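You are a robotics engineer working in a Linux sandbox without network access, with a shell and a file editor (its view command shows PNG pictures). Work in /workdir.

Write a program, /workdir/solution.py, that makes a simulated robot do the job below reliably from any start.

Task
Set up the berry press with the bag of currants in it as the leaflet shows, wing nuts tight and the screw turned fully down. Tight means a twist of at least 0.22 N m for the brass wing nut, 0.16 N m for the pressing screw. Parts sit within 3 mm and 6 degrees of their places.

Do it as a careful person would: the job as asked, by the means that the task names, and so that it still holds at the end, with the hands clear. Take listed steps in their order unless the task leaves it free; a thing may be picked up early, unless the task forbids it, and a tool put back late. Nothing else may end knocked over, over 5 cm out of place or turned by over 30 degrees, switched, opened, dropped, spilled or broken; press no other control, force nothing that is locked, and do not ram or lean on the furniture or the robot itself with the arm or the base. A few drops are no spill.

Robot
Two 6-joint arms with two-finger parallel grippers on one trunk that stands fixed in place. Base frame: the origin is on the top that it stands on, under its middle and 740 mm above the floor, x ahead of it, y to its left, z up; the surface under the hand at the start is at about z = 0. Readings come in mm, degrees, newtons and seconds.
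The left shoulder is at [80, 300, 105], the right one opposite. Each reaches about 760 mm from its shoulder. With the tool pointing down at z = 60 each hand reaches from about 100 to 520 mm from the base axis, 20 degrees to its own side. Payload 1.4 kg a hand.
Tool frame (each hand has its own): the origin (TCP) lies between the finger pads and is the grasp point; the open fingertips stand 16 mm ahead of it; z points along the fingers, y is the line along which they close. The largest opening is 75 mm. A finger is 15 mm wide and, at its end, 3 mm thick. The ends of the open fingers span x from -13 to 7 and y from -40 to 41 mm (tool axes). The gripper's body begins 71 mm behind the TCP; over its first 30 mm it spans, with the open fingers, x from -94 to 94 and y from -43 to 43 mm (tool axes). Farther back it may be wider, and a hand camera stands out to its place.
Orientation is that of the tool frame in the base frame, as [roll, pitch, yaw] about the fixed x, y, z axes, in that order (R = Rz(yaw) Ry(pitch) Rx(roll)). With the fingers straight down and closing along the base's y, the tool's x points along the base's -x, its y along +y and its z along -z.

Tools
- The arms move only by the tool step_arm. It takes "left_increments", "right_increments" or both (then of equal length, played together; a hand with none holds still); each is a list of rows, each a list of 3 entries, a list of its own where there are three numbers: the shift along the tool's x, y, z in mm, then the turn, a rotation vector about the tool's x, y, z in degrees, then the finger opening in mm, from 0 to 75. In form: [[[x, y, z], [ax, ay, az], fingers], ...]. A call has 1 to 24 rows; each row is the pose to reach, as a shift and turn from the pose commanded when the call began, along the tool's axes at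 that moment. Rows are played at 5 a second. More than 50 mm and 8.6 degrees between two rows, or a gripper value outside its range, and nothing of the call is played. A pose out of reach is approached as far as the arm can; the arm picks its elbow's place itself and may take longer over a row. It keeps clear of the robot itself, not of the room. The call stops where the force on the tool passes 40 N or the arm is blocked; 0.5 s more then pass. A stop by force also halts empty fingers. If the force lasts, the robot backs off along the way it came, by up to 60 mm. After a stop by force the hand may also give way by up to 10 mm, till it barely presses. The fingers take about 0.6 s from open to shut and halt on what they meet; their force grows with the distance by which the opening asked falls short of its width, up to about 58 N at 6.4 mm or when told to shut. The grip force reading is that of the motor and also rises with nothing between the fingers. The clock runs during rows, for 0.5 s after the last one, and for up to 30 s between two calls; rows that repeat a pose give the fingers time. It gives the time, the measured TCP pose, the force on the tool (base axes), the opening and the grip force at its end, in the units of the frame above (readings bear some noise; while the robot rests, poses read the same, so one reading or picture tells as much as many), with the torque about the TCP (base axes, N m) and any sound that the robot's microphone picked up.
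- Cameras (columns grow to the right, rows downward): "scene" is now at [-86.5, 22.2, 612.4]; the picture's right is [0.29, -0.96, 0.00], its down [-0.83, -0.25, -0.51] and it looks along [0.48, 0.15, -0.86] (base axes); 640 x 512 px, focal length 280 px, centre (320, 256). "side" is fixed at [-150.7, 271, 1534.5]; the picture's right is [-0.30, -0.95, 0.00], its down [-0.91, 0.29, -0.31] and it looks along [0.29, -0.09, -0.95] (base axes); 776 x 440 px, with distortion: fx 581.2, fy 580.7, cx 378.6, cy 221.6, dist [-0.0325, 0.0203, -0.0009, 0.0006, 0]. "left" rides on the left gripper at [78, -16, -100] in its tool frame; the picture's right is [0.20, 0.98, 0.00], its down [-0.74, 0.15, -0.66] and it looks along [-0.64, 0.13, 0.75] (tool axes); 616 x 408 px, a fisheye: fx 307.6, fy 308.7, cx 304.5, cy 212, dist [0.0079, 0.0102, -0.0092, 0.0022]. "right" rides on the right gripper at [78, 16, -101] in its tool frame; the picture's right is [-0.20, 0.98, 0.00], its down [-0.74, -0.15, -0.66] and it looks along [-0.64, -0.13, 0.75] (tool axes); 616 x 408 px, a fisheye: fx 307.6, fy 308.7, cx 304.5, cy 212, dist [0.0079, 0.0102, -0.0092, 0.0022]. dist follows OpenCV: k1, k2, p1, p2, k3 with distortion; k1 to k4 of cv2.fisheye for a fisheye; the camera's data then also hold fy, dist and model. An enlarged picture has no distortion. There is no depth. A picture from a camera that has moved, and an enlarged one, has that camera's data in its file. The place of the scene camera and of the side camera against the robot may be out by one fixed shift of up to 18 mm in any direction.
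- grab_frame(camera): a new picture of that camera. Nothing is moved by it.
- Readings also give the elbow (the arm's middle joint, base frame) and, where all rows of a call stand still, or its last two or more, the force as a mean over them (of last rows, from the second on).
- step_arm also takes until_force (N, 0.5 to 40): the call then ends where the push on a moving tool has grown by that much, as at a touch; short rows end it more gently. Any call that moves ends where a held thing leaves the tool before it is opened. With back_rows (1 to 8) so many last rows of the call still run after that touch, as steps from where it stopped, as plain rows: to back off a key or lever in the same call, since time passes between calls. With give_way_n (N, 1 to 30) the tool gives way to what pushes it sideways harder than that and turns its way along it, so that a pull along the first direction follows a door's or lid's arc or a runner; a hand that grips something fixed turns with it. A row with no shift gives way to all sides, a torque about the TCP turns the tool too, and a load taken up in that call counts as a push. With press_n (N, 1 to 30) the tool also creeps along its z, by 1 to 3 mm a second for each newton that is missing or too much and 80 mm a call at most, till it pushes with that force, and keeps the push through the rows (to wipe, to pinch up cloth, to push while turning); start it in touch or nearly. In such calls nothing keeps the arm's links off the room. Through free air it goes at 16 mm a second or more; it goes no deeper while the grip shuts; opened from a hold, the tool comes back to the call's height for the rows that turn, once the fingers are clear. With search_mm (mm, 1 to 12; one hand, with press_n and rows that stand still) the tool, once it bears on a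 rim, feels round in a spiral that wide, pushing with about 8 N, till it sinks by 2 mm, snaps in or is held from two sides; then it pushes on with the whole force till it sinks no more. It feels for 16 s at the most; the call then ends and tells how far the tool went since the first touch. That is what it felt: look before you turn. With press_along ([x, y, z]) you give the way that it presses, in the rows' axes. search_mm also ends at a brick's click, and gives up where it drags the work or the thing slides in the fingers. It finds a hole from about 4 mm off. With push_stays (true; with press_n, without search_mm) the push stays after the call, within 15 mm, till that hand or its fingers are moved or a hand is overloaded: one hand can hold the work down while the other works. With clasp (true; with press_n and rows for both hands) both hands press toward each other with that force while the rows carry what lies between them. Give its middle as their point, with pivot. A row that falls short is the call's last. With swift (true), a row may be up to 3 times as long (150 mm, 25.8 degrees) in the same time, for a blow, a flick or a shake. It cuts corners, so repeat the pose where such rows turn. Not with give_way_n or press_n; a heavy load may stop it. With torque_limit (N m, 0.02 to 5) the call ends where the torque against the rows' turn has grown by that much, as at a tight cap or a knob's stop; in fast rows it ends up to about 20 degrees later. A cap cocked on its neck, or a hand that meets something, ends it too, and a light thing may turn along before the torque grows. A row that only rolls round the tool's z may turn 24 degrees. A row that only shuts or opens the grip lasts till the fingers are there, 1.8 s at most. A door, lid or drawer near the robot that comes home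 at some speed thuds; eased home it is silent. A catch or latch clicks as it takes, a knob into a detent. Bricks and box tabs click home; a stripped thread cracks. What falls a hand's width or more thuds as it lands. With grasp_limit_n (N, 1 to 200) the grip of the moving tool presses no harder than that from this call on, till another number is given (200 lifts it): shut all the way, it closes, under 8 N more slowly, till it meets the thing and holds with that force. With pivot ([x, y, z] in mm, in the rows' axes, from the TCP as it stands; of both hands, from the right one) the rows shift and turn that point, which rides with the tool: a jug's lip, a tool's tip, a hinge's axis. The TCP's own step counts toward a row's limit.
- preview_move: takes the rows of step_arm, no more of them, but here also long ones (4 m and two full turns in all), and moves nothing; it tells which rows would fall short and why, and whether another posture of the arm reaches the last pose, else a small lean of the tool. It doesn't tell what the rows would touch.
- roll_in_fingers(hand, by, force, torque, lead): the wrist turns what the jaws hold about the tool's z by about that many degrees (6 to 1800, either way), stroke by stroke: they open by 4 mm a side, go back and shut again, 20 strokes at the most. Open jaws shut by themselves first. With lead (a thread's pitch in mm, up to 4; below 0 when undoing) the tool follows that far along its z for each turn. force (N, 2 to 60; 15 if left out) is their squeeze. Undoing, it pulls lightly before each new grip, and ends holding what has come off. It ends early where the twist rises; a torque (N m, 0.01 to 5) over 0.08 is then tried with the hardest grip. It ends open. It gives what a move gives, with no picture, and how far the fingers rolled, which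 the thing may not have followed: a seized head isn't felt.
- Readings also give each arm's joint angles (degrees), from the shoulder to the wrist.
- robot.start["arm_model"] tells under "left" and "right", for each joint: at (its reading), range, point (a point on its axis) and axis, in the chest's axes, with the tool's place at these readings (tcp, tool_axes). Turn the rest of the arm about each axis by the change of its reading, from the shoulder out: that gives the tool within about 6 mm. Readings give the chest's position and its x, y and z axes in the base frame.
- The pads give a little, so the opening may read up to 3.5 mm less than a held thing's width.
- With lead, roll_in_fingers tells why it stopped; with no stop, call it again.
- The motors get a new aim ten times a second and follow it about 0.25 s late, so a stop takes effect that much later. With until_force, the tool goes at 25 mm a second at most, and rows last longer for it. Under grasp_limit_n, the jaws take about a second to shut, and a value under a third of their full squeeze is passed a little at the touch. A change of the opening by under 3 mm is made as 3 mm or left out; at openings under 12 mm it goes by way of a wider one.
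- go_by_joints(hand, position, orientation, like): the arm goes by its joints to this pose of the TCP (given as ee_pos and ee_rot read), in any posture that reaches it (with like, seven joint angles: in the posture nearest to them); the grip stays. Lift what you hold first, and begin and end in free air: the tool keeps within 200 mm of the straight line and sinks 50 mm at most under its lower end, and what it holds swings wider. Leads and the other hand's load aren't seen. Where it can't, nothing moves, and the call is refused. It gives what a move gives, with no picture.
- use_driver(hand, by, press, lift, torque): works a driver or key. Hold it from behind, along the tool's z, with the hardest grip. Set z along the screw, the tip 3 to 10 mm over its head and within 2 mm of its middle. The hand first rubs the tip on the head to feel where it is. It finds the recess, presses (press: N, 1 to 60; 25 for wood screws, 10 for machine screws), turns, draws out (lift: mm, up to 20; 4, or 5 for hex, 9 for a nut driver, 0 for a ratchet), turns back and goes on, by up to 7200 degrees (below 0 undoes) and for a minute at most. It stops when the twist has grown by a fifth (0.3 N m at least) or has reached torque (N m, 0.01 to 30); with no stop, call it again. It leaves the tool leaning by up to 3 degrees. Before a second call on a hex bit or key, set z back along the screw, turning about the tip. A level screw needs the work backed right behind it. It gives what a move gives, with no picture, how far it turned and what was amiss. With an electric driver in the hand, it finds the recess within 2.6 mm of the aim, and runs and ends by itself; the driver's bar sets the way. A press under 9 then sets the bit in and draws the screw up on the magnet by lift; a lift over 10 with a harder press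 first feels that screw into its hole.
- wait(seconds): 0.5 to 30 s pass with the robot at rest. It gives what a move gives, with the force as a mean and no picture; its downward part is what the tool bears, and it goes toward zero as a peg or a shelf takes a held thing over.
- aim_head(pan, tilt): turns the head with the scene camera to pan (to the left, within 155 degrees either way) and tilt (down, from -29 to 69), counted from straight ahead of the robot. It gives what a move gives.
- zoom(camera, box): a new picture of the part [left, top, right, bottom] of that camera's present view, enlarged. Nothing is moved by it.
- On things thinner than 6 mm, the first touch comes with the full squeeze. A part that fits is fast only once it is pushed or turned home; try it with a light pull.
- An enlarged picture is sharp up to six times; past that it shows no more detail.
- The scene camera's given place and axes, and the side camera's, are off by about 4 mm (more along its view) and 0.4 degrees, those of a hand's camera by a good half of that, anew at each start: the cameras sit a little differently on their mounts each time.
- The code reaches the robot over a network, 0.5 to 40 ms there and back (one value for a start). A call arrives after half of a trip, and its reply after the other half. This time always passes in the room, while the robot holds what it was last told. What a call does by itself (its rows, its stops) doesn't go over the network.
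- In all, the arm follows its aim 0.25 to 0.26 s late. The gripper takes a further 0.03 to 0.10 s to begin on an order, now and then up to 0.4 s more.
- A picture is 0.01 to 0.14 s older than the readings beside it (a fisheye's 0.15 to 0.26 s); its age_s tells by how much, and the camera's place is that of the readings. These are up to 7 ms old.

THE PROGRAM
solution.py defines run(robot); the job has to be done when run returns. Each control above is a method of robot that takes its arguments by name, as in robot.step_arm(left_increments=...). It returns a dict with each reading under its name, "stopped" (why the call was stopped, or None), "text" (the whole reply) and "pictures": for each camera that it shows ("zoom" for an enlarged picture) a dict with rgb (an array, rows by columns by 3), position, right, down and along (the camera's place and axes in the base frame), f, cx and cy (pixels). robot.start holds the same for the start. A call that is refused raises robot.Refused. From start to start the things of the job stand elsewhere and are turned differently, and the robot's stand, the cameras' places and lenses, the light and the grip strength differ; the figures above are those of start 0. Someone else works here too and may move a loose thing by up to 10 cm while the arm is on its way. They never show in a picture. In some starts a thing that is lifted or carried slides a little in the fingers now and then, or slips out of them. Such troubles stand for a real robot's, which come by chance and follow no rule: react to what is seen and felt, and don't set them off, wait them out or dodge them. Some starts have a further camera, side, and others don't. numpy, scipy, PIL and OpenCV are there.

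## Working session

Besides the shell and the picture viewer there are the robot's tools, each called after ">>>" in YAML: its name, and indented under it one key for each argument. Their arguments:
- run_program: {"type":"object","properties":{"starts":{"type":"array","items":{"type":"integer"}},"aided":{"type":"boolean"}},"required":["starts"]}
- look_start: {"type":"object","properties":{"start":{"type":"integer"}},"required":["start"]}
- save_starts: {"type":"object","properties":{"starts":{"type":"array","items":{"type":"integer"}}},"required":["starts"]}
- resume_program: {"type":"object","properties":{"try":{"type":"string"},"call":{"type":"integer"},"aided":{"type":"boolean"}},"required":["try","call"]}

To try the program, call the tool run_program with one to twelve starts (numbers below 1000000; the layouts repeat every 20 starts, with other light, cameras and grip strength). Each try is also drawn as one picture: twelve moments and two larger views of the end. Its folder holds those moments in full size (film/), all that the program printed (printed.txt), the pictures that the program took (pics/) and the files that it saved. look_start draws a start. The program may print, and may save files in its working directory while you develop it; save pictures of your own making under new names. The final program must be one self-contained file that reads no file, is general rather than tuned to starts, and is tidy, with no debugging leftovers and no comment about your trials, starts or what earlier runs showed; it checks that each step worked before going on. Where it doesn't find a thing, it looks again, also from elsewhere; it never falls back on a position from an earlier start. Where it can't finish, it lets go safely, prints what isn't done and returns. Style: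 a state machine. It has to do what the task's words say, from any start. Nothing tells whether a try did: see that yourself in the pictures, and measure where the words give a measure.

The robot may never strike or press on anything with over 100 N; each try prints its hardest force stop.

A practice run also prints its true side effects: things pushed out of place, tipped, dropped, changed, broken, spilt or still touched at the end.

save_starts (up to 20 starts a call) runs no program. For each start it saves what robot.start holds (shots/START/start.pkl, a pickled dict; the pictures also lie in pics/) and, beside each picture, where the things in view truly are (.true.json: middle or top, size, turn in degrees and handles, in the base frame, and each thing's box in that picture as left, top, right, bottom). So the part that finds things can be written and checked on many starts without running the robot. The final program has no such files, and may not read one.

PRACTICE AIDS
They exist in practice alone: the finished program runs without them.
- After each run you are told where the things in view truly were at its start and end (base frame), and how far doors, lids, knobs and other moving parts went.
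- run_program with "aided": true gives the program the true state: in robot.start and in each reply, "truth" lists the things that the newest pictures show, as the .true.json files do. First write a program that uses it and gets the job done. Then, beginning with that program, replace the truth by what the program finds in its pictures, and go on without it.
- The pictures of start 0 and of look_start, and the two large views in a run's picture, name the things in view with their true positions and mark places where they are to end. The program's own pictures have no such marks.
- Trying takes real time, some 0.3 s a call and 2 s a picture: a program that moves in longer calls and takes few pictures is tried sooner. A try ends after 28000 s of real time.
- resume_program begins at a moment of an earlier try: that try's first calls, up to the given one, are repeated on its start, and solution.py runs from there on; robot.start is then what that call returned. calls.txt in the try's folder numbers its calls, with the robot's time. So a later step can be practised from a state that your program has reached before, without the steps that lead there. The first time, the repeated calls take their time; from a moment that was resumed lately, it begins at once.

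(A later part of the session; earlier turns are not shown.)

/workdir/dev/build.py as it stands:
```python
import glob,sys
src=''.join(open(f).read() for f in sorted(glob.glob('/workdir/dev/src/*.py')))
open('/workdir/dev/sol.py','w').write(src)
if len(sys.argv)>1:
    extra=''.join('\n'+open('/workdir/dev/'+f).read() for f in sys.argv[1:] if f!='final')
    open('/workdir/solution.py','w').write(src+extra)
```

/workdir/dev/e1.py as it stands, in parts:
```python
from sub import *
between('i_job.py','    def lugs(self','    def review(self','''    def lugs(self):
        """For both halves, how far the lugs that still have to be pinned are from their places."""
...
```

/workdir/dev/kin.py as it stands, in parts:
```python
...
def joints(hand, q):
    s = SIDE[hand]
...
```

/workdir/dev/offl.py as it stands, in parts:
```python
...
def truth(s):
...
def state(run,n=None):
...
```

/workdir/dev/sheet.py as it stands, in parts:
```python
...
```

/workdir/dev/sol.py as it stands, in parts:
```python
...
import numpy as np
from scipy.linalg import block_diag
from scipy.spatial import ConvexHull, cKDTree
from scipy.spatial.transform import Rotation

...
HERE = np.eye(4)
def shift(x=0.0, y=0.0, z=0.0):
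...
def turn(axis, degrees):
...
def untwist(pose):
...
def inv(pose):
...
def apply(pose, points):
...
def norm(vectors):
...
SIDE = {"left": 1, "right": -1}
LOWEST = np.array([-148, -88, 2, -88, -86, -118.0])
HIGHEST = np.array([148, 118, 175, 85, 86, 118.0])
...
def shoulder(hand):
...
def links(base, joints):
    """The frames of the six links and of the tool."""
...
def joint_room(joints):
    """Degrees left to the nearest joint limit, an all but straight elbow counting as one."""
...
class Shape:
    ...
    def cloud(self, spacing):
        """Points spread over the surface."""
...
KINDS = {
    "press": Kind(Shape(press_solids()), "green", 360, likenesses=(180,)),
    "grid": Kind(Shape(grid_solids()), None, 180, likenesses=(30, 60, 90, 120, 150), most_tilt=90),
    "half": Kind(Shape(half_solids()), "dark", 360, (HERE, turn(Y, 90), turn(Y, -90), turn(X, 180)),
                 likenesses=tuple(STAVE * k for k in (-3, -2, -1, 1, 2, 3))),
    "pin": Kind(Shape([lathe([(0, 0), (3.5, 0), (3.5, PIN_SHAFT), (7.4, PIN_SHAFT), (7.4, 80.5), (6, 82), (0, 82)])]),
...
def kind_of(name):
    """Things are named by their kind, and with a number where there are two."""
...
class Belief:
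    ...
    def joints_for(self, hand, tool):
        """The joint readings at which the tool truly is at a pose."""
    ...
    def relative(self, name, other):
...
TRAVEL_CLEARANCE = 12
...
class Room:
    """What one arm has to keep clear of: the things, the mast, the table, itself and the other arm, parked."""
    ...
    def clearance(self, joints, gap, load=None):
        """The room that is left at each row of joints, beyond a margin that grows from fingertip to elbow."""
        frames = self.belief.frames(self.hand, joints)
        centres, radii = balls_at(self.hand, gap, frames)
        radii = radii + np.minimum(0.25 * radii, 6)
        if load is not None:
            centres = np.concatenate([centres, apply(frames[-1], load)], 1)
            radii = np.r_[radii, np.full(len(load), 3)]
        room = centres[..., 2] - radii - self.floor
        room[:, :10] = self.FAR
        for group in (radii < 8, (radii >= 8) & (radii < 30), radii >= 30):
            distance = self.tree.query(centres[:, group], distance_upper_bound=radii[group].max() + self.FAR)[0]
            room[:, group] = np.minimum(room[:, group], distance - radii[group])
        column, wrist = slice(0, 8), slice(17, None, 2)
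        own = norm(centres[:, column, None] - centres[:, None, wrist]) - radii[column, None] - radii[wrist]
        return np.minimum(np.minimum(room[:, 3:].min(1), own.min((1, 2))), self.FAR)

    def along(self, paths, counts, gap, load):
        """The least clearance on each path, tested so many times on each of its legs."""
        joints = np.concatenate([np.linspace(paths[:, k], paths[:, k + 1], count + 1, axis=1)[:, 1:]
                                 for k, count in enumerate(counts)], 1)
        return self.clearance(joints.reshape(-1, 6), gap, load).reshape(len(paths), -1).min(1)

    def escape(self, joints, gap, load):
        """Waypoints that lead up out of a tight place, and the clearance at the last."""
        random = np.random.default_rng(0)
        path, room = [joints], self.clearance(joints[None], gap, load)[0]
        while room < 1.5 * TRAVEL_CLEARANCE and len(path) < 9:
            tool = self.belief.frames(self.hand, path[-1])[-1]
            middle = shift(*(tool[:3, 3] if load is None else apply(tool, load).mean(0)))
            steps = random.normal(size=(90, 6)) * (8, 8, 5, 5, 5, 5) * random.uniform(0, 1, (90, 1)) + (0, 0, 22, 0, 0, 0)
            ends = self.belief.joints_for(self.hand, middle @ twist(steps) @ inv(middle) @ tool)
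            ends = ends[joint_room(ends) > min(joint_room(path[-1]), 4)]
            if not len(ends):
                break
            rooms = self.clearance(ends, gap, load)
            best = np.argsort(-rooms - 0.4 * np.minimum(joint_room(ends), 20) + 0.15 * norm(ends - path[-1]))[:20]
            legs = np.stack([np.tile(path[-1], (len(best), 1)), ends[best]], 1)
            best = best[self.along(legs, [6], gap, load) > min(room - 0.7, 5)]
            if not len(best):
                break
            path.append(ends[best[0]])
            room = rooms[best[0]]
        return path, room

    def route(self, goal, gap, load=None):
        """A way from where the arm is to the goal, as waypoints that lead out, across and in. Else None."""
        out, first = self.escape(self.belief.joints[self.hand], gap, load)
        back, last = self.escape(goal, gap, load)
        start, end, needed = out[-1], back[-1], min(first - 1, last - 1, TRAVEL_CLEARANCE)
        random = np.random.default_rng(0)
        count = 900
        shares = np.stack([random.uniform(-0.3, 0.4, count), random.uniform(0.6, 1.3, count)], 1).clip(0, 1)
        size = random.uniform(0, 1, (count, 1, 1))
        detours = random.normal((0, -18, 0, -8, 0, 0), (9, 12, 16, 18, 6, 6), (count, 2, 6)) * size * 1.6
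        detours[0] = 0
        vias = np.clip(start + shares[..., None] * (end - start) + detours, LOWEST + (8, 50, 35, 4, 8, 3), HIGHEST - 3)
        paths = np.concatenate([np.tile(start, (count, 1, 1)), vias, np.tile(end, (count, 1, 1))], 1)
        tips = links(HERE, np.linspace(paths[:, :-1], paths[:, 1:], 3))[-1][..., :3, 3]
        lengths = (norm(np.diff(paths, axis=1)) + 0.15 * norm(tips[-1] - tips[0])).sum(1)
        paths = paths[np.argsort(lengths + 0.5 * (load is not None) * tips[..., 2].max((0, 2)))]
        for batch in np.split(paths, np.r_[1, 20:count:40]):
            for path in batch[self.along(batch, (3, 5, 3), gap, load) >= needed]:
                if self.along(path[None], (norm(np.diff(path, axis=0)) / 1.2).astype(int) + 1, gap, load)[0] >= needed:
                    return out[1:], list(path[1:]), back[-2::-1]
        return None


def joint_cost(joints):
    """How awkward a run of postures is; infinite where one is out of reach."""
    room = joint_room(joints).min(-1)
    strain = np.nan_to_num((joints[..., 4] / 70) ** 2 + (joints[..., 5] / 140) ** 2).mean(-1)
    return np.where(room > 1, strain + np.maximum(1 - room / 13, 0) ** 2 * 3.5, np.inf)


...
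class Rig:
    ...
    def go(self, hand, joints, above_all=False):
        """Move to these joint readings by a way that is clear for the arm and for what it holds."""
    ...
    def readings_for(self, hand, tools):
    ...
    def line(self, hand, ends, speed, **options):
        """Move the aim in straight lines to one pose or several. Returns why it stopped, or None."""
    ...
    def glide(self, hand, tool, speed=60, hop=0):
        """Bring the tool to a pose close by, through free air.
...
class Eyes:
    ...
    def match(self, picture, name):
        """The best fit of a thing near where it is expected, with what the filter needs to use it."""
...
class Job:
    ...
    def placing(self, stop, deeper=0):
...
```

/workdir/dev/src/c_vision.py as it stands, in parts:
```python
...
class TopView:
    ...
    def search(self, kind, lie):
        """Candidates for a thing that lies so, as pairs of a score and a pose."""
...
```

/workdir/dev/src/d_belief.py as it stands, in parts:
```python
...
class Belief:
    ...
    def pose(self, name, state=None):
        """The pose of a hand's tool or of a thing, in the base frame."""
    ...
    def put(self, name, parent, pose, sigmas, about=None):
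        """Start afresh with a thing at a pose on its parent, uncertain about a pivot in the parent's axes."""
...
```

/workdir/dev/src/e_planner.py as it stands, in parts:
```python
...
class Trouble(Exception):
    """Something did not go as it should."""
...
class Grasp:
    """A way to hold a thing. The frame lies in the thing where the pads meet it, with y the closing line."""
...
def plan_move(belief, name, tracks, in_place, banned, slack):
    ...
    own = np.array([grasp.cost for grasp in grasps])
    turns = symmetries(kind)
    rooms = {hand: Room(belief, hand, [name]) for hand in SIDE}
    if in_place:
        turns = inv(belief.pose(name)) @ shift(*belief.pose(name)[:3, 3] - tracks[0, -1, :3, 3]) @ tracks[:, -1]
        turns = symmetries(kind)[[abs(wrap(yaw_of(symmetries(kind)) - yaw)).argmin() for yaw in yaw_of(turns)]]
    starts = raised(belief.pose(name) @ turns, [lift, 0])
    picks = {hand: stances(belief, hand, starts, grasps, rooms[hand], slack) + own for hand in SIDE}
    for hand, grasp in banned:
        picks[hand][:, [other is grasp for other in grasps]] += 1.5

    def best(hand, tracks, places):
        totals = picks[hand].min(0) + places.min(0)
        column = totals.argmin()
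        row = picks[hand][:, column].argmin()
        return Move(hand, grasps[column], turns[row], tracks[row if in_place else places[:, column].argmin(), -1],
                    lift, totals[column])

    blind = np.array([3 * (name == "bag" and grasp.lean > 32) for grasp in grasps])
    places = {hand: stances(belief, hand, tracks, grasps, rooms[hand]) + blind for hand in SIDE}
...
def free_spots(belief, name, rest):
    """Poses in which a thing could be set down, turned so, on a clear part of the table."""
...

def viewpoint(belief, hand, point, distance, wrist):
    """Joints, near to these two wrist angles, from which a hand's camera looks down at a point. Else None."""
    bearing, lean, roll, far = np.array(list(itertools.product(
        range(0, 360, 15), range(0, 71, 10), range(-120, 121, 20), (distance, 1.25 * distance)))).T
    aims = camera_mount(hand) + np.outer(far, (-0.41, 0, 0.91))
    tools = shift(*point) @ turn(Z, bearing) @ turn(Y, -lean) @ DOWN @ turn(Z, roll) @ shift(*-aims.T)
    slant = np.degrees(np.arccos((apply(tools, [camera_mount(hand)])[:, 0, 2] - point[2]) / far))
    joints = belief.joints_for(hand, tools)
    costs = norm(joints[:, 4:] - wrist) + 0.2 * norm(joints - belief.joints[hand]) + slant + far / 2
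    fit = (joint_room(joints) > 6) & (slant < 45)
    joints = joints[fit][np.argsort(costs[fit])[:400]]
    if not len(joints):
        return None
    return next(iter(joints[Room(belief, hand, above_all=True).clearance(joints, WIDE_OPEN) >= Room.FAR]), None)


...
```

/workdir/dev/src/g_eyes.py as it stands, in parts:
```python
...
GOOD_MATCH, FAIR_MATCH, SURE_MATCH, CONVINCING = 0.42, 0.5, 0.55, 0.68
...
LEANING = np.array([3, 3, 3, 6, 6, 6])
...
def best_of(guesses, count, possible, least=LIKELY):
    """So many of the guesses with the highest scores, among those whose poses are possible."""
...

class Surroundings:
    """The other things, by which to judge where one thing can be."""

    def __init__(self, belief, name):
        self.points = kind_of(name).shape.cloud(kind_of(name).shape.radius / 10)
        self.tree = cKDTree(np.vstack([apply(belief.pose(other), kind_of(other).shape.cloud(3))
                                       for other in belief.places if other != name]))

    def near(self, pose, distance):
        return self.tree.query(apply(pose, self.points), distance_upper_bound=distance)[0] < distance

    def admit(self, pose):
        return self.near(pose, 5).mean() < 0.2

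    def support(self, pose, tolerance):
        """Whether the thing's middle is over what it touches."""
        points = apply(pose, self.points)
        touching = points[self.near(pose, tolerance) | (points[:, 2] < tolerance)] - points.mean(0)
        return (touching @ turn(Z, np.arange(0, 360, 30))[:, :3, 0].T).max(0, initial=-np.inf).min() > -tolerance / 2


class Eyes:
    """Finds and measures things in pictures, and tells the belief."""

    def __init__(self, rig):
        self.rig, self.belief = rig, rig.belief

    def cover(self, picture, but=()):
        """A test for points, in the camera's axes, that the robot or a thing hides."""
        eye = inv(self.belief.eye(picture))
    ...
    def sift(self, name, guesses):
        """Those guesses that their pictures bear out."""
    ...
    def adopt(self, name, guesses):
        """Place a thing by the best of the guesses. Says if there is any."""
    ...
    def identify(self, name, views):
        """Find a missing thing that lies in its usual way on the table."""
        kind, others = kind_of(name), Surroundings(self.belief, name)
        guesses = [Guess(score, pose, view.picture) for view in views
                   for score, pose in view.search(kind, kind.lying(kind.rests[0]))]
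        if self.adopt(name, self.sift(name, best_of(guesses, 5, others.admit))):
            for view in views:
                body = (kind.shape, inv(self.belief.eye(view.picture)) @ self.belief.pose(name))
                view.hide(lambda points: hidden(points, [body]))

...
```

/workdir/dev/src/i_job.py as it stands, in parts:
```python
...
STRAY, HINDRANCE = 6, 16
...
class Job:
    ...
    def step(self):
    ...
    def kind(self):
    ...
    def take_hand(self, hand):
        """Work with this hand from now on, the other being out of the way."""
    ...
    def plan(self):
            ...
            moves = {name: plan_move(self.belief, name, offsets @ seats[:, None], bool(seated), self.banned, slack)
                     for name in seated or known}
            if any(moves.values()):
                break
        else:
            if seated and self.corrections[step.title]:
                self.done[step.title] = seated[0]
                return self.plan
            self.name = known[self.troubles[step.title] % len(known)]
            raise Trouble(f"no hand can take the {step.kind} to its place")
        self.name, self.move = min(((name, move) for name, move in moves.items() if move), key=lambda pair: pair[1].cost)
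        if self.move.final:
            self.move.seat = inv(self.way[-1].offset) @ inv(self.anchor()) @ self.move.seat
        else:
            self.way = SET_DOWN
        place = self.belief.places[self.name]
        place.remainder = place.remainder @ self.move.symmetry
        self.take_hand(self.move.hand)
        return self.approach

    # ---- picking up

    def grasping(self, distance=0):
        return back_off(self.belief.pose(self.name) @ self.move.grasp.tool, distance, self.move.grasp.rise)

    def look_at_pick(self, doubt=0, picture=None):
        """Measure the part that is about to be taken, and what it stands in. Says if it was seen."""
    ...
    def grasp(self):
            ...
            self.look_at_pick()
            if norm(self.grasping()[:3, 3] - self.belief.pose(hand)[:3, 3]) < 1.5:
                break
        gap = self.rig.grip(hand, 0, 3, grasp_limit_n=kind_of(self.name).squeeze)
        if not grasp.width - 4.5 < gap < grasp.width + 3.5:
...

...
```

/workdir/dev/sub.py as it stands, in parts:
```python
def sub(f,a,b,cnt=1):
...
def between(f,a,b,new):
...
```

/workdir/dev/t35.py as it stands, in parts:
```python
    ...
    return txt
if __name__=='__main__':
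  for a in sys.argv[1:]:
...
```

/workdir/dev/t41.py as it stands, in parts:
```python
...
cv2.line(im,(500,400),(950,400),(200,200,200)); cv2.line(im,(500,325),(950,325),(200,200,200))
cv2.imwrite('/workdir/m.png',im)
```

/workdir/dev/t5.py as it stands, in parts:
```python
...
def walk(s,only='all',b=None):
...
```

```bash
cd /workdir/dev; cat > t44.py <<'EOF'
from offl import *
import re
from collections import defaultdict
R=defaultdict(list)
for f in sorted(glob.glob('/workdir/runs/03[0-9]_start*/log.txt')+glob.glob('/workdir/runs/0[4-9][0-9]_start*/log.txt')):
    s=int(re.search(r'start(\d+)',f).group(1)); T=truth(s)
    for l in open(f):
        if '== approach' in l: break
        m=re.match(r'\[(\d+) .*identify (\w+)( \d)? q([\d.]+) (\S+) (\S+)',l)
        if m and m.group(2) in('screw','bag','disc','yoke','nut'):
            k=m.group(2); p=np.array([float(m.group(5)),float(m.group(6))])
            d=min([norm(apply(P,[KINDS[k].shape.centre])[0,:2]-p) for n,P in T.items() if n.startswith(k)] or [999])
            R[k].append((float(m.group(4)),d,f.split('/')[3],int(m.group(1))))
for k,v in R.items():
    print(k,len(v),'true q',np.percentile([x[0] for x in v if x[1]<25],[0,5,20,50]),'false',[(x[0],int(x[1]),x[2],x[3]) for x in v if x[1]>=25])
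EOF
python3 t44.py; cat src/c_vision.py | sed -n 1,120p
```

```text
bag 28 true q [0.6  0.62 0.65 0.68] false []
disc 28 true q [0.71 0.75 0.78 0.84] false []
yoke 28 true q [0.76 0.8  0.87 0.9 ] false []
screw 27 true q [0.56 0.59 0.66 0.7 ] false [(0.48, 151, '035_start47', 26), (0.52, 176, '036_start67', 30)]
nut 56 true q [0.67 0.72 0.76 0.8 ] false []

# ---------------------------------------------------------------------------------- pictures

EDGE_BINS = 8
EDGE_CONTRAST = 0.05
FATNESS = 0.2


def edge_maps(image, spread):
    """For each direction of an edge's normal, how clearly such an edge lies near each pixel."""
    gx, gy = (cv2.Sobel(image, cv2.CV_32F, *order, scale=0.25) for order in ((1, 0), (0, 1)))
    xx, yy, xy = (cv2.transform(a * b, np.ones((1, 3))) for a, b in ((gx, gx), (gy, gy), (gx, gy)))
    power, angle = cv2.magnitude(xx - yy, 2 * xy), cv2.phase(xx - yy, 2 * xy)
    strength = power / (power + EDGE_CONTRAST ** 2)
    disc = cv2.getStructuringElement(cv2.MORPH_ELLIPSE, (2 * spread + 1,) * 2)
    maps = np.stack([cv2.GaussianBlur(cv2.dilate(
        strength * np.maximum(np.cos(angle - np.float32(2 * np.pi * k / EDGE_BINS)), 0) ** 2, disc), (0, 0), 0.6 * spread)
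        for k in range(EDGE_BINS)])
    return maps - 0.5 * maps.mean(0)


def edge_bin(normals):
    return np.round(np.arctan2(normals[..., 1], normals[..., 0]) * EDGE_BINS / np.pi).astype(int) % EDGE_BINS


class Picture:
    """A camera's picture. Points and poses given to it are in the camera's axes."""

    def __init__(self, camera, data):
        self.camera, self.rgb = camera, data["rgb"]
        self.size = np.array(self.rgb.shape[1::-1])
        self.focal = np.array([data["f"], data.get("fy", data["f"])])
        self.centre = np.array([data["cx"], data["cy"]]) - 0.5
        self.fisheye = data["dist"] if data.get("model") == "fisheye" else None
        u, _, v = np.linalg.svd(np.array([data["right"], data["down"], data["along"]]).T)
        self.stated = shift(*data["position"])
        self.stated[:3, :3] = u @ v

    @cached_property
    def image(self):
        """The picture on a scale on which equal contrasts are about equally clear."""
        return cv2.GaussianBlur(np.sqrt(self.rgb.astype(np.float32) / 255), (0, 0), 0.7)

    @cached_property
    def light(self):
        """The picture on the scale of light, on which blur leaves edges where they are."""
        return cv2.GaussianBlur(np.square(self.rgb.astype(np.float32) / 255), (0, 0), 0.7)

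    @cached_property
    def edges(self):
        return edge_maps(self.image, 2)

    @cached_property
    def colours(self):
        return colour_maps(self.rgb)

    def project(self, points):
        if self.fisheye is None:
            return points[..., :2] / np.maximum(points[..., 2:], 1e-3) * self.focal + self.centre
        off_axis = norm(points[..., :2]) + 1e-9
        angle = np.arctan2(off_axis, points[..., 2])
        bent = angle * np.polyval([*self.fisheye[::-1], 1], np.minimum(angle ** 2, 2.5))
        return points[..., :2] * (bent / off_axis)[..., None] * self.focal + self.centre

    def shows(self, pixels, border=5):
        return ((pixels > border) & (pixels < self.size - 1 - border)).all(-1)

    def motion(self, pose, points):
        """How far each point of a body moves in the picture with each number of the body's twist."""
        steps = apply(pose @ twist(np.eye(6) * 0.01), points)
        return np.moveaxis(self.project(steps) - self.project(apply(pose, points)), 0, -1) / 0.01

    def crossings(self, pixels, normals, reach):
        """Along each normal, the offsets of the edges that cross it and how clear they are."""
        offsets = np.arange(-reach - 2, reach + 3.0)
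        profile = 0
        for aside in (-1.5, 0, 1.5):
            line = (pixels + aside * normals[:, ::-1] * (1, -1))[:, None] + normals[:, None] * offsets[:, None]
            profile = profile + cv2.remap(self.light, line.astype(np.float32), None, cv2.INTER_LINEAR,
                                          borderMode=cv2.BORDER_REPLICATE) / 3
        slope = norm(profile[:, 2:] - profile[:, :-2])
        before, at, after = slope[:, :-2], slope[:, 1:-1], slope[:, 2:]
        peak = (at > before) & (at >= after)
        profile = np.sqrt(np.sqrt(profile))
        contrast = norm(profile[:, 3:-1] - profile[:, 1:-3])
        return (offsets[2:-2] + peak * 0.5 * (before - after) / np.minimum(before - 2 * at + after, -1e-9),
                peak * contrast ** 2 / (contrast ** 2 + EDGE_CONTRAST ** 2))


def hidden(points, bodies):
    """Which points the bodies, pairs of a shape and its pose, hide from an eye at the origin."""
    result = np.zeros(len(points), bool)
    ranges = norm(points)
    rays = (points / ranges[:, None]).astype(np.float32)
    for shape, pose in bodies:
        near = np.flatnonzero(~result & (norm(np.cross(rays, apply(pose, [shape.centre]))) < shape.radius))
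        if not len(near):
            continue
        corners, normals = apply(pose, shape.corners), shape.normals @ pose[:3, :3].T
        heights = (corners[shape.faces[:, 0]] * normals).sum(1)
        facing = np.flatnonzero(heights < 0)
        a, b, c = corners[shape.faces[facing]].swapaxes(0, 1)
        ray, face = np.nonzero(np.logical_and.reduce(
            [rays[near] @ np.cross(u, v).T.astype(np.float32) <= 0 for u, v in ((a, b), (b, c), (c, a))]))
        ray, face = near[ray], facing[face]
        slant = np.minimum((rays[ray] * normals[face]).sum(1), -1e-9)
        behind = ranges[ray] - heights[face] / slant
        result[ray[(behind > 0.4) & (behind * -slant > 0.05)]] = True
    return result


def behind_balls(points, centres, radii):
    ranges = norm(points)[:, None]
    along = points @ centres.T / ranges
    return ((norm(centres) ** 2 - along ** 2 < radii ** 2) & (along > 0) & (along < ranges)).any(1)


def outline(shape, pose, spacing):
    """Points of a body's creases and contours that an eye at the origin sees, their tangents, and which are contours.
```

```bash
cd /workdir/dev; cat > t45.py <<'EOF'
from offl import *
j=state('036_start67',108); b=j.belief; h=j.hand
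goal=b.joints_for(h,j.placing(j.way[0])); q=b.joints[h]; print(q,goal,joint_room(goal))
load=apply(b.relative(j.name,h),kind_of(j.name).shape.cloud(7)); R=Room(b,h)
for s in (q,goal):
    print(R.clearance(s[None],6,load),R.clearance(s[None],6)); p,r=R.escape(s,6,load); print(np.array(p),r)
print(R.clearance(np.linspace(q,goal,20),6,load))
EOF
python3 t45.py
```

```text
[129.75   7.19 135.21  62.12 -49.36  27.86] [  5.37 -21.22 116.41  59.32  29.38  42.96] 25.682115895507437
[11.93] [11.93]
[[129.75   7.19 135.21  62.12 -49.36  27.86]
 [131.1   -1.83 137.17  64.62 -50.37  30.8 ]] 21.6453574499742
[19.49] [25.]
[[  5.37 -21.22 116.41  59.32  29.38  42.96]] 19.492358266921144
[ 11.93  -6.9  -31.68 -40.13 -34.   -30.79 -36.16 -40.6  -43.17 -43.74 -42.22 -38.54 -32.64 -24.5  -14.46  -2.31  -2.35  -2.62  -1.59  19.49]
```

```bash
cd /workdir/dev; cat >> t45.py <<'EOF'
start=R.escape(q,6,load)[0][-1]; end=goal; needed=12
from scipy.sparse.csgraph import dijkstra
def prm(self,start,end,gap,load,needed,count=500,seed=0):
    random=np.random.default_rng(seed)
    shares=random.uniform(-0.2,1.2,(count,1)).clip(0,1)
    nodes=start+shares*(end-start)+random.normal((0,-18,0,-8,0,0),(9,12,16,18,9,12),(count,6))*random.uniform(0,3,(count,1))
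    nodes=np.clip(nodes,LOWEST+(8,50,35,4,8,3),HIGHEST-3)
    nodes=np.vstack([start,end,nodes[self.clearance(nodes,gap,load)>needed]])
    tips=links(HERE,nodes)[-1][:,:3,3]
    L=norm(nodes[:,None]-nodes)+0.15*norm(tips[:,None]-tips)
    L=L*(1+(load is not None)*(tips[:,None,2]+tips[:,2])/2/400)+5
    ok=set()
    for it in range(600):
        d,pre=dijkstra(L,indices=1,return_predecessors=True)
        if not np.isfinite(d[0]): return None
        path=[0]
        while path[-1]!=1: path.append(pre[path[-1]])
        for a,c in itertools.pairwise(path):
            if (a,c) not in ok:
                n=int(norm(nodes[a]-nodes[c])/1.2)+1
                if all(self.along(nodes[[a,c]][None],[k],gap,load)[0]>=needed for k in (5,n)): ok.add((a,c))
                else: L[a,c]=L[c,a]=np.inf; break
        else: return it,len(nodes),nodes[path]
for seed in range(3):
    t=time.time(); r=prm(R,start,end,6,load,12,seed=seed); print(r and r[:2],round(time.time()-t,1))
    if r: print(r[2].round(), links(shoulder(h),r[2])[-1][:,:3,3].round())
EOF
python3 t45.py | tail -32
```

```text
[129.75   7.19 135.21  62.12 -49.36  27.86] [  5.37 -21.22 116.41  59.32  29.38  42.96] 25.682115895507437
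[11.93] [11.93]
[[129.75   7.19 135.21  62.12 -49.36  27.86]
 [131.1   -1.83 137.17  64.62 -50.37  30.8 ]] 21.6453574499742
[19.49] [25.]
[[  5.37 -21.22 116.41  59.32  29.38  42.96]] 19.492358266921144
[ 11.93  -6.9  -31.68 -40.13 -34.   -30.79 -36.16 -40.6  -43.17 -43.74 -42.22 -38.54 -32.64 -24.5  -14.46  -2.31  -2.35  -2.62  -1.59  19.49]
(447, 195) 3.4
[[131.  -2. 137.  65. -50.  31.]
 [122. -36. 136.  62. -45.  41.]
 [ 65. -38. 114.  82. -22.  37.]
 [  3. -23. 117.  59.  29.  43.]
 [  5. -21. 116.  59.  29.  43.]] [[  78. -104.   97.]
 [ 105. -110.  162.]
 [ 193. -220.  213.]
 [ 300. -230.  170.]
 [ 299. -222.  164.]]
None 4.0
None 4.0
```

```bash
cd /workdir/dev; cat > t46.py <<'EOF'
from offl import *
j=state('036_start67',108); b=j.belief; h=j.hand
goal=b.joints_for(h,j.placing(j.way[0])); q=b.joints[h]
load=apply(b.relative(j.name,h),kind_of(j.name).shape.cloud(7)); R=Room(b,h)
start=R.escape(q,6,load)[0][-1]; end=goal
from scipy.sparse.csgraph import dijkstra
def prm(self,start,end,gap,load,needed,count=500,seed=0,K=14):
    random=np.random.default_rng(seed)
    shares=random.uniform(-0.2,1.2,(count,1)).clip(0,1)
    nodes=start+shares*(end-start)+random.normal((0,-18,0,-8,0,0),(9,12,16,18,9,12),(count,6))*random.uniform(0,3,(count,1))
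    nodes=np.clip(nodes,LOWEST+(8,25,35,4,8,3),HIGHEST-3)
    nodes=np.vstack([start,end,nodes[self.clearance(nodes,gap,load)>needed+3]])
    tips=links(HERE,nodes)[-1][:,:3,3]
    L=norm(nodes[:,None]-nodes)+0.15*norm(tips[:,None]-tips)
    near=L<np.sort(L,1)[:,min(K,len(L)-1),None]; near[:2]=L[:2]<np.sort(L[:2],1)[:,min(3*K,len(L)-1),None]
    L=np.where(near|near.T,L*(1+(load is not None)*(tips[:,None,2]+tips[:,2])/2/400)+5,0)
    ok=set()
    for it in range(600):
        d,pre=dijkstra(L,indices=1,return_predecessors=True)
        if not np.isfinite(d[0]): return None
        path=[0]
        while path[-1]!=1: path.append(pre[path[-1]])
        bad=[(a,c) for a,c in itertools.pairwise(path) if (a,c) not in ok and self.along(nodes[[a,c]][None],[int(norm(nodes[a]-nodes[c])/1.2)+1],gap,load)[0]<needed]
        ok|=set(itertools.pairwise(path))
        if not bad: return it,len(nodes),nodes[path]
        for a,c in bad: L[a,c]=L[c,a]=0
for seed in range(6):
    t=time.time(); r=prm(R,start,end,6,load,12,seed=seed,count=1000); print(r and r[:2],round(time.time()-t,1), r and links(shoulder(h),r[2])[-1][:,2,3].round())
def simple(self,start,end,gap,load,needed,spread,seed):
        random = np.random.default_rng(seed)
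        count = 900
        shares = np.stack([random.uniform(-0.3, 0.4, count), random.uniform(0.6, 1.3, count)], 1).clip(0, 1)
        size = random.uniform(0, 1, (count, 1, 1))
        detours = random.normal((0, -18, 0, -8, 0, 0), (9, 12, 16, 18, 6, 6), (count, 2, 6)) * size * spread
        vias = np.clip(start + shares[..., None] * (end - start) + detours, LOWEST + (8, 25, 35, 4, 8, 3), HIGHEST - 3)
        paths = np.concatenate([np.tile(start, (count, 1, 1)), vias, np.tile(end, (count, 1, 1))], 1)
        return sum((self.along(batch, (9, 12, 9), gap, load) >= needed).sum() for batch in np.split(paths,30))
for sp,nd in((1.6,5),(3,12),(3,5)): print(sp,nd,simple(R,start,end,6,load,nd,sp,0))
EOF
python3 t46.py
```

```text
(41, 403) 2.5 [ 97. 235. 244. 242. 239. 269. 234. 164.]
(7, 417) 1.2 [ 97. 139. 208. 152. 215. 269. 197. 164.]
(7, 417) 1.2 [ 97. 191. 218. 239. 252. 231. 164.]
(18, 423) 1.6 [ 97. 194. 200. 169. 192. 170. 164.]
(34, 397) 2.2 [ 97. 234. 176. 252. 171. 164.]
(12, 411) 1.7 [ 97. 136. 199. 194. 151. 195. 164.]
1.6 5 4
3 12 4
3 5 14
```

```bash
cd /workdir/dev; sed -i 's/LOWEST + (8, 25, 35/LOWEST + (8, 50, 35/; s/LOWEST+(8,25,35/LOWEST+(8,50,35/' t46.py; python3 t46.py; export OMP_NUM_THREADS=1; python3 t33.py 035_start44 138 'half 1' | cut -c1-120 | head -30;  python3 t33.py 035_start48 110 grid | cut -c1-120 | head -30
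```

```text
(23, 365) 2.3 [ 97. 203. 210. 227. 251. 222. 164.]
(9, 367) 1.6 [ 97. 139. 208. 240. 212. 245. 197. 164.]
(16, 366) 1.6 [ 97. 191. 174. 216. 165. 180. 164.]
(12, 381) 1.8 [ 97. 125. 180. 240. 279. 291. 218. 164.]
(33, 357) 2.4 [ 97. 168. 211. 252. 318. 288. 247. 164.]
(16, 371) 2.1 [ 97. 136. 206. 273. 296. 207. 164.]
1.6 5 1
3 12 2
3 5 4
[[  0.08   0.15   0.98 465.74]
 [  0.47   0.86  -0.18 248.57]
 [ -0.88   0.48   0.    60.2 ]]
left reach 7 clear 0
   [12. 55. 10.] -56 c0.1 dir [ 0.59  0.13 -0.79] clr [-20. -22. -13.]
   [12. 55. 10.] -44 c0.0 dir [ 0.74  0.07 -0.67] clr [-23. -16. -12.]
   [12. 55. 10.] -32 c0.0 dir [ 0.86 -0.   -0.51] clr [-19. -11. -10.]
   [12. 55. 10.] -16 c0.0 dir [ 0.96 -0.09 -0.26] clr [-36. -36. -35.]
   [32. 46. 10.] -32 c0.0 dir [ 0.83 -0.2  -0.53] clr [-19. -11.  -2.]
   [ 12. -55.  11.] -56 c0.5 dir [ 0.65  0.43 -0.63] clr [-28. -23. -22.]
   [ 12. -55.  11.] -44 c0.5 dir [ 0.79  0.32 -0.53] clr [-24. -22. -21.]
right reach 6 clear 0
   [ 12. -55.  11.] -16 c1.5 dir [ 0.38  0.57 -0.73] clr [-45. -38. -38.]
   [ 12. -55.  11.] -56 c0.3 dir [ 0.65  0.43 -0.63] clr [-36. -25. -22.]
   [ 12. -55.  11.] -44 c0.4 dir [ 0.79  0.32 -0.53] clr [-36. -26. -21.]
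   [ 12. -55.  11.] -32 c0.6 dir [ 0.9   0.19 -0.4 ] clr [-23. -22. -23.]
   [ 12. -55.  11.] 56 c0.7 dir [ 0.65  0.43 -0.63] clr [-18. -15. -11.]
   [ 12. -55.  11.] 66 c0.9 dir [ 0.51  0.52 -0.69] clr [-20. -16. -10.]
[[ -0.69  -0.43  -0.58 476.92]
 [ -0.71   0.56   0.43 427.29]
 [  0.14   0.71  -0.69  42.44]]
left reach 0 clear 0
right reach 0 clear 0
```

```bash
cd /workdir/dev; cp -r src src_bak5; cat sub.py; cat > ed.py <<'EOF'
from sub import *
sub('a_geometry.py','from scipy.linalg import block_diag\n','from scipy.linalg import block_diag\nfrom scipy.sparse.csgraph import dijkstra\n')
between('e_planner.py','    def route(self, goal, gap, load=None):','def joint_cost(joints):','''    def cross(self, start, end, gap, load, needed, count, spread):
        """Waypoints of a short way, low with a load, through a net of so many postures near the straight one. Else None."""
        @cache
        def clear(a, b):
            return self.along(nodes[None, [a, b]], int(norm(nodes[a] - nodes[b]) / 1.2) + 1, gap, load)[0] >= needed

        random = np.random.default_rng(0)
        detours = random.normal((0, -18, 0, -8, 0, 0), (9, 12, 16, 18, 7, 9), (count, 6)) * random.uniform(0, spread, (count, 1))
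        nodes = start + random.uniform(-0.2, 1.2, (count, 1)).clip(0, 1) * (end - start) + detours
        nodes = np.clip(nodes, LOWEST + (8, 50, 35, 4, 8, 3), HIGHEST - 3)
        nodes = np.vstack([start, end, nodes[self.clearance(nodes, gap, load) > needed + 3]])
        tips = links(HERE, nodes)[-1][:, :3, 3]
        lengths = norm(nodes[:, None] - nodes) + 0.15 * norm(tips[:, None] - tips)
        near = lengths.argsort(1).argsort(1) < np.where(np.arange(len(nodes)) < 2, 40, 14)[:, None]
        near[0, 1] = True
        costs = (near | near.T) * (5 + lengths * (1 + (load is not None) * (tips[:, None, 2] + tips[:, 2]).clip(0) / 400))
        for _ in range(200):
            onward, path = dijkstra(costs, indices=1, return_predecessors=True)[1], [0]
            while onward[path[-1]] >= 0:
                path.append(onward[path[-1]])
            blocked = [leg for leg in itertools.pairwise(path) if not clear(*leg)]
            if not blocked:
                break
            for a, b in blocked:
                costs[a, b] = costs[b, a] = 0
        if blocked or len(path) == 1:
            return None
        kept = [0]
        while kept[-1] != 1:
            kept.append(next(node for node in path[::-1] if clear(kept[-1], node)))
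        return list(nodes[kept[1:]])

    def route(self, goal, gap, load=None):
        """A way from where the arm is to the goal, as waypoints that lead out, across and in. Else None."""
        out, first = self.escape(self.belief.joints[self.hand], gap, load)
        back, last = self.escape(goal, gap, load)
        for count, spread, wanted in ((0, 0, TRAVEL_CLEARANCE), (250, 1.5, TRAVEL_CLEARANCE), (1000, 3, TRAVEL_CLEARANCE), (1200, 3, 5)):
            if across := self.cross(out[-1], back[-1], gap, load, min(first - 1, last - 1, wanted), count, spread):
                return out[1:], across, back[-2::-1]
        return None


''')
sub('e_planner.py','''    def along(self, paths, counts, gap, load):
        """The least clearance on each path, tested so many times on each of its legs."""
        joints = np.concatenate([np.linspace(paths[:, k], paths[:, k + 1], count + 1, axis=1)[:, 1:]
                                 for k, count in enumerate(counts)], 1)
        return self.clearance(joints.reshape(-1, 6), gap, load).reshape(len(paths), -1).min(1)
''','''    def along(self, legs, count, gap, load):
        """The least clearance on each leg, a pair of postures, tested so many times."""
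        joints = np.linspace(legs[:, 0], legs[:, 1], count + 1, axis=1)[:, 1:]
        return self.clearance(joints.reshape(-1, 6), gap, load).reshape(len(legs), -1).min(1)
''')
sub('e_planner.py','self.along(legs, [6], gap, load)','self.along(legs, 6, gap, load)')
sub('e_planner.py','''        room = centres[..., 2] - radii - self.floor
        room[:, :10] = self.FAR
''','''        room = centres[..., 2] - radii - self.floor
        room[:, :10] = self.FAR
''')
sub('e_planner.py','''        own = norm(centres[:, column, None] - centres[:, None, wrist]) - radii[column, None] - radii[wrist]
        return np.minimum(np.minimum(room[:, 3:].min(1), own.min((1, 2))), self.FAR)''','''        own = norm(centres[:, column, None] - centres[:, None, wrist]) - radii[column, None] - radii[wrist]
        own[:, :3] -= 12
        return np.minimum(np.minimum(room[:, 3:].min(1, initial=self.FAR), own.min((1, 2))), self.FAR)''')
EOF
python3 ed.py; python3 build.py; cat > t47.py <<'EOF'
import importlib.util,glob,sys
from t5 import *
import sol
src=''.join(open(f).read() for f in sorted(glob.glob('src_bak5/*.py'))); old={}; exec(src,old)
r0=Room.route; ST=[]
def route(s,goal,gap,load=None):
    t=time.time(); a=r0(s,goal,gap,load); t1=time.time()-t
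    o=old['Room'].__new__(old['Room']); o.__dict__.update(s.__dict__); t=time.time(); b=o.route(goal,gap,load); t2=time.time()-t
    def m(r):
        if r is None: return [np.nan]*2
        q=np.array([s.belief.joints[s.hand]]+r[0]+r[1]+r[2]); z=links(shoulder(s.hand),np.linspace(q[:-1],q[1:],10))[-1][...,2,3].max()
        return norm(np.diff(q,axis=0)).sum(),z
    ST.append((load is not None,*m(a),t1,*m(b),t2)); return a
Room.route=route
for s in map(int,sys.argv[1:]): walk(s)
ST=np.array(ST)
for L in (0,1): print(L,np.nanmean(ST[ST[:,0]==L],0),np.nanmax(ST[ST[:,0]==L],0),np.isnan(ST[ST[:,0]==L]).sum(0))
EOF
export OMP_NUM_THREADS=1; (python3 t47.py 0 2 4 6 8 > o1.txt 2>&1 &  python3 t47.py 1 3 5 7 9 > o2.txt 2>&1; wait); cat o1.txt o2.txt
```

```text
def sub(f,a,b,cnt=1):
    s=open('/workdir/dev/src/'+f).read(); assert s.count(a)>=1,(f,a); open('/workdir/dev/src/'+f,'w').write(s.replace(a,b) if cnt==0 else s.replace(a,b,cnt))
def between(f,a,b,new):
    s=open('/workdir/dev/src/'+f).read(); i=s.index(a); j=s.index(b,i); open('/workdir/dev/src/'+f,'w').write(s[:i]+new+s[j:])
0 gr:l8w57z7(2.4) ha:l24(2.5) ha:l24(1.5) pi:l40(2.0) pi:l48(3.4) ba:l24(1.0) di:l16(0.7) yo:r48(4.0) nu:l32(3.6)/l120 nu:r32(3.0)/l120 sc:r32w13z43(5.6)/l0 27
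2 gr:l32w28z7(4.4) ha:l16(1.2) ha:l16(4.3)>l24(1.3) pi:l32(1.4) pi:l24(1.4) ba:l24(1.0) di:l16(0.7) yo:l40(4.1) nu:l24(2.7)/l120 nu:r40(2.7)/l120 sc:r0w13z43(9.5)>l32w13z43(6.1)/l0 22
4 gr:l32w28z7(3.8) ha:l16(1.0) ha:l16(4.6)>l24(1.3) pi:l40(1.9) pi:l40(2.7) ba:l24(0.9) di:l16(0.7) yo:l48(4.4) nu:l24(2.1)/l120 nu:l24(2.2)/l128 sc:l16w13z43(3.0)/l0 25
6 gr:l8w57z7(2.5) ha:l16(1.4) ha:l0(6.3)>l24(1.4) pi:l24(1.2) pi:l32(1.7) ba:l24(0.9) di:l16(0.7) yo:r40(3.9) nu:l32(3.0)/l120 nu:r40(2.5)/l120 sc:r0w12z77(7.9)>l40w13z43(3.9)/l0 23
8 gr:l8w57z7(2.4) ha:l16(1.5) ha:l8(6.1)>l24(1.6) pi:l32(1.4) pi:l32(1.6) ba:l24(0.9) di:l16(0.7) yo:l40(3.9) nu:l24(2.7)/l120 nu:l24(2.7)/l120 sc:l40w13z43(8.9)/l0 29
0 [  0.   156.14 200.03   0.03 158.84 204.53   0.06] [  0.   230.99 281.57   0.14 243.72 327.51   0.49] [0 0 0 0 0 0 0]
1 [  1.   106.92 231.13   0.26 107.01 226.44   0.8 ] [  1.   213.71 325.86   1.13 213.81 306.71   3.95] [0 0 0 0 0 0 0]
1 gr:l16w57z7(2.3) ha:l24(1.3) ha:r24(1.9) pi:r24(1.4) pi:r32(1.7) ba:r24(1.1) di:r16(0.8) yo:r24(2.7) nu:l24(2.3)/l120 nu:l48(3.3)/r120 sc:r0w13z43(8.8)>l40w13z43(5.2)/r0 28
3 gr:l8w57z7(2.7) ha:l16(1.0) ha:l24(1.7) pi:r32(1.8) pi:l56(4.6) ba:l24(1.2) di:l24(1.0) yo:r32(2.2) nu:l24(1.8)/l120 nu:r32(2.1)/r120 sc:r0w12z77(7.1)>l24w13z43(3.2)/l0 21
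5 gr:l16w57z7(2.7) ha:r24(1.2) ha:l8(5.5)>r40(2.5) pi:r24(1.3) pi:r32(2.4) ba:l32(1.3) di:l24(1.0) yo:r32(2.6) nu:r32(3.1)/l120 nu:r24(1.7)/r120 sc:r24w13z43(3.1)/r0 26
7 gr:r16w57z7(2.7) ha:r24(3.1) ha:r24(2.6) pi:r32(1.4) pi:r24(1.4) ba:l16(3.7)>r24(0.9) di:r16(0.8) yo:r40(4.0) nu:r24(1.9)/r120 nu:r24(2.2)/r120 sc:r32w13z43(6.5)/r0 21
9 gr:l8w57z7(2.2) ha:l24(1.5) ha:r32(2.3) pi:r32(1.8) pi:l56(4.6) ba:l24(1.2) di:r24(1.0) yo:r32(2.5) nu:l24(1.7)/l120 nu:r32(2.0)/r120 sc:l32w13z43(3.3)/l0 16
0 [  0.   157.86 206.97   0.03 159.85 200.93   0.07] [  0.   229.23 374.93   0.15 252.58 285.14   0.87] [0 0 0 0 0 0 0]
1 [  1.   105.2  233.08   0.26 105.23 228.81   0.67] [  1.   211.56 335.67   1.18 189.62 327.35   3.07] [0 0 0 0 0 0 0]
```

```bash
cd /workdir/dev; cat > ed.py <<'EOF'
from sub import *
# surroundings move to the planner
s=open('src/g_eyes.py').read(); i=s.index('class Surroundings:'); j=s.index('class Eyes:'); sur=s[i:j]; open('src/g_eyes.py','w').write(s[:i]+s[j:])
s=open('src/d_belief.py').read(); open('src/d_belief.py','w').write(s+'\n\n'+sur.rstrip()+'\n')
sub('e_planner.py','def viewpoint(belief,','''def plan_shove(belief, name):
    """A hand, and the poses of its tool, with which the shut fingers push a thing toward more room. Else None."""
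    points, others = apply(belief.pose(name), kind_of(name).shape.cloud(4)), Surroundings(belief, name).tree
    middle, spots = points.mean(0), free_spots(belief, name, HERE)[:, :3, 3]
    tracks, costs = [], []
    for way, length in itertools.product(turn(Z, np.arange(0, 360, 15))[:, :3, :3], (45, 75, 110)):
        gaps = others.query(points + np.linspace(15, length, 7)[:, None, None] * way[:, 0])[0].min(1)
        local = (points - middle) @ way
        behind = local[abs(local[:, 1]) < 8, 0].min() - 18
        for height in (points[:, 2].min() + 5, max(middle[2] - 5, 5)) if gaps.min() > 2 else ():
            along = behind + np.array([0, 0, 0, 0.5, 1]) * (length + 12)
            tracks.append((*middle[:2], height) + np.outer(along, way[:, 0]) + np.outer((45, 22, 0, 0, 0), (0, 0, 1)))
            costs.append((norm((spots - middle - length * way[:, 0])[:, :2]).min(initial=300) - min(gaps[-1], 60) + height / 4) / 20)
    if not tracks:
        return None
    leans = (turn(Z, np.arange(0, 360, 30))[:, None] @ [Grasp(HERE, lean, 0, 0).tool for lean in (-20, 8, 30, 50)]).reshape(-1, 1, 4, 4)
    tools, options = (shift(*np.moveaxis(tracks, -1, 0))[:, None] @ leans).reshape(-1, 5, 4, 4), []
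    for hand in SIDE:
        joints = belief.joints_for(hand, tools)
        totals = joint_cost(joints) + np.repeat(costs, len(leans))
        rows = np.argsort(totals)[:min(np.isfinite(totals).sum(), 2000)]
        for stage, without in ((2, ()), (1, ()), (0, ()), (3, [name]), (4, [name])):
            rows = rows[Room(belief, hand, without).clearance(joints[rows, stage], 0) > 1]
        options += [(totals[row], hand, tools[row]) for row in rows[:1]]
    return min(options, key=lambda option: option[0])[1:] if options else None


def viewpoint(belief,''')
sub('e_planner.py','''    for hand, grasp in banned:
        picks[hand][:, [other is grasp for other in grasps]] += 1.5
''','''    for hand, grasp in banned:
        unlikeness = norm(untwist(inv(grasp.tool) @ [other.tool for other in grasps]))
        picks[hand] += (grasp in grasps) * 1.5 * np.exp(-(unlikeness / 25) ** 2)
''')
sub('i_job.py','''            self.name = known[self.troubles[step.title] % len(known)]
            raise Trouble(f"no hand can take the {step.kind} to its place")
''','''            self.name = known[self.attempts[step.title] % len(known)]
            return self.shove
''')
sub('i_job.py','''    # ---- picking up
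''','''    def shove(self):
        """No hand can take the part as it lies. Push it to where there is more room."""
        found = self.belief.places[self.name].parent == "table" and plan_shove(self.belief, self.name)
        if not found:
            raise Trouble(f"no hand can take the {self.kind} to its place")
        hand, tools = found
        self.take_hand(hand)
        self.rig.asked_gap[hand] = 0
        self.rig.go(hand, self.belief.joints_for(hand, tools[0]))
        if self.look_at_pick(1):
            self.rig.glide(hand, tools[2], 40)
            self.rig.line(hand, self.rig.readings_for(hand, tools[3:]), 25, until_force=HINDRANCE)
            pushed = (self.belief.pose(hand) - tools[2])[:3, 3] * (1, 1, 0)
            self.rig.line(hand, shift(*-12 * pushed / (norm(pushed) + 1)) @ shift(z=[0, 45]) @ self.rig.read[hand], 40)
            self.belief.put(self.name, "table", shift(*pushed) @ self.belief.pose(self.name), LEANING)
        return self.hunt

    # ---- picking up
''')
sub('i_job.py','''            if norm(self.grasping()[:3, 3] - self.belief.pose(hand)[:3, 3]) < 1.5:
                break
''','''            miss = norm(self.grasping()[:3, 3] - self.belief.pose(hand)[:3, 3])
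            if miss < 1.5:
                break
        if miss > STRAY:
            raise Trouble(f"the {hand} hand does not get to the {self.kind}")
''')
sub('g_eyes.py','''        if self.adopt(name, self.sift(name, best_of(guesses, 5, others.admit))):
''','''        guesses = self.sift(name, best_of(guesses, 5, others.admit))
        if self.adopt(name, [guess for guess in guesses if guess.quality * kind.clarity >= SURE_MATCH]):
''')
EOF
python3 ed.py; python3 build.py; cat > t48.py <<'EOF'
from offl import *
import sys
for a in sys.argv[1:]:
    run,n,name=a.split(':'); j=state(run.replace('/','_start'),int(n)); b=j.belief; t0=time.time()
    r=plan_shove(b,name); print(a,b.middle(name),round(time.time()-t0,1))
    if r: print(r[0],r[1][[2,4],:3,3],r[1][2,:3,2]); print('route',Room(b,r[0]).route(b.joints_for(r[0],r[1][0]),0) is not None)
EOF
python3 t48.py '035/44:138:half 1' '035/46:136:half 1' '035/48:110:grid' '036/67:222:half 2'
```

```text
035/44:138:half 1 [512.31 253.37  36.62] 5.9
035/46:136:half 1 [509.35 239.49  37.31] 9.8
035/48:110:grid [472.29 430.76  36.92] 3.4
left [[410.06 397.51  48.49]
 [459.42 426.01  48.49]] [ 0.12 -0.07 -0.99]
route True
036/67:222:half 2 [129.72 -64.56  32.98] 12.2
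right [[  73.93 -100.1    19.26]
 [ 149.28  -56.6    19.26]] [ 0.07  0.12 -0.99]
route True
```

```bash
cd /workdir/dev; cat > topv.py <<'EOF'
from offl import *
def topview(b,name,arrow=None,c=None,S=1.25,W=480):
    c=b.middle(name) if c is None else c; im=np.full((W,W,3),255,np.uint8)
    P=lambda p:np.stack([W/2-(p[...,1]-c[1])*S,W/2-(p[...,0]-c[0])*S],-1).round().astype(int)
    pts=[(p,n==name) for n in b.places if b.places[n].parent not in SIDE or n==name for p in apply(b.pose(n),kind_of(n).shape.cloud(3))]
    for p,me in sorted(pts,key=lambda t:t[0][2]):
        v=int(np.clip(p[2]*2,0,230)); cv2.circle(im,tuple(P(p).tolist()),1,(v,v,255) if me else (v,v,v),-1)
    if arrow is not None: cv2.arrowedLine(im,tuple(P(arrow[0]).tolist()),tuple(P(arrow[1]).tolist()),(255,0,0),2)
    return im
if __name__=='__main__':
    import sys
    ims=[]
    for a in sys.argv[1:]:
        run,n,name=a.split(':'); b=state(run.replace('/','_start'),int(n)).belief; r=plan_shove(b,name)
        ims.append(topview(b,name,r and r[1][[2,4],:3,3]))
    cv2.imwrite('/workdir/m.png',np.hstack(ims))
EOF
python3 topv.py '035/44:138:half 1' '035/46:136:half 1' '035/48:110:grid'
```

```text
(no output)
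```

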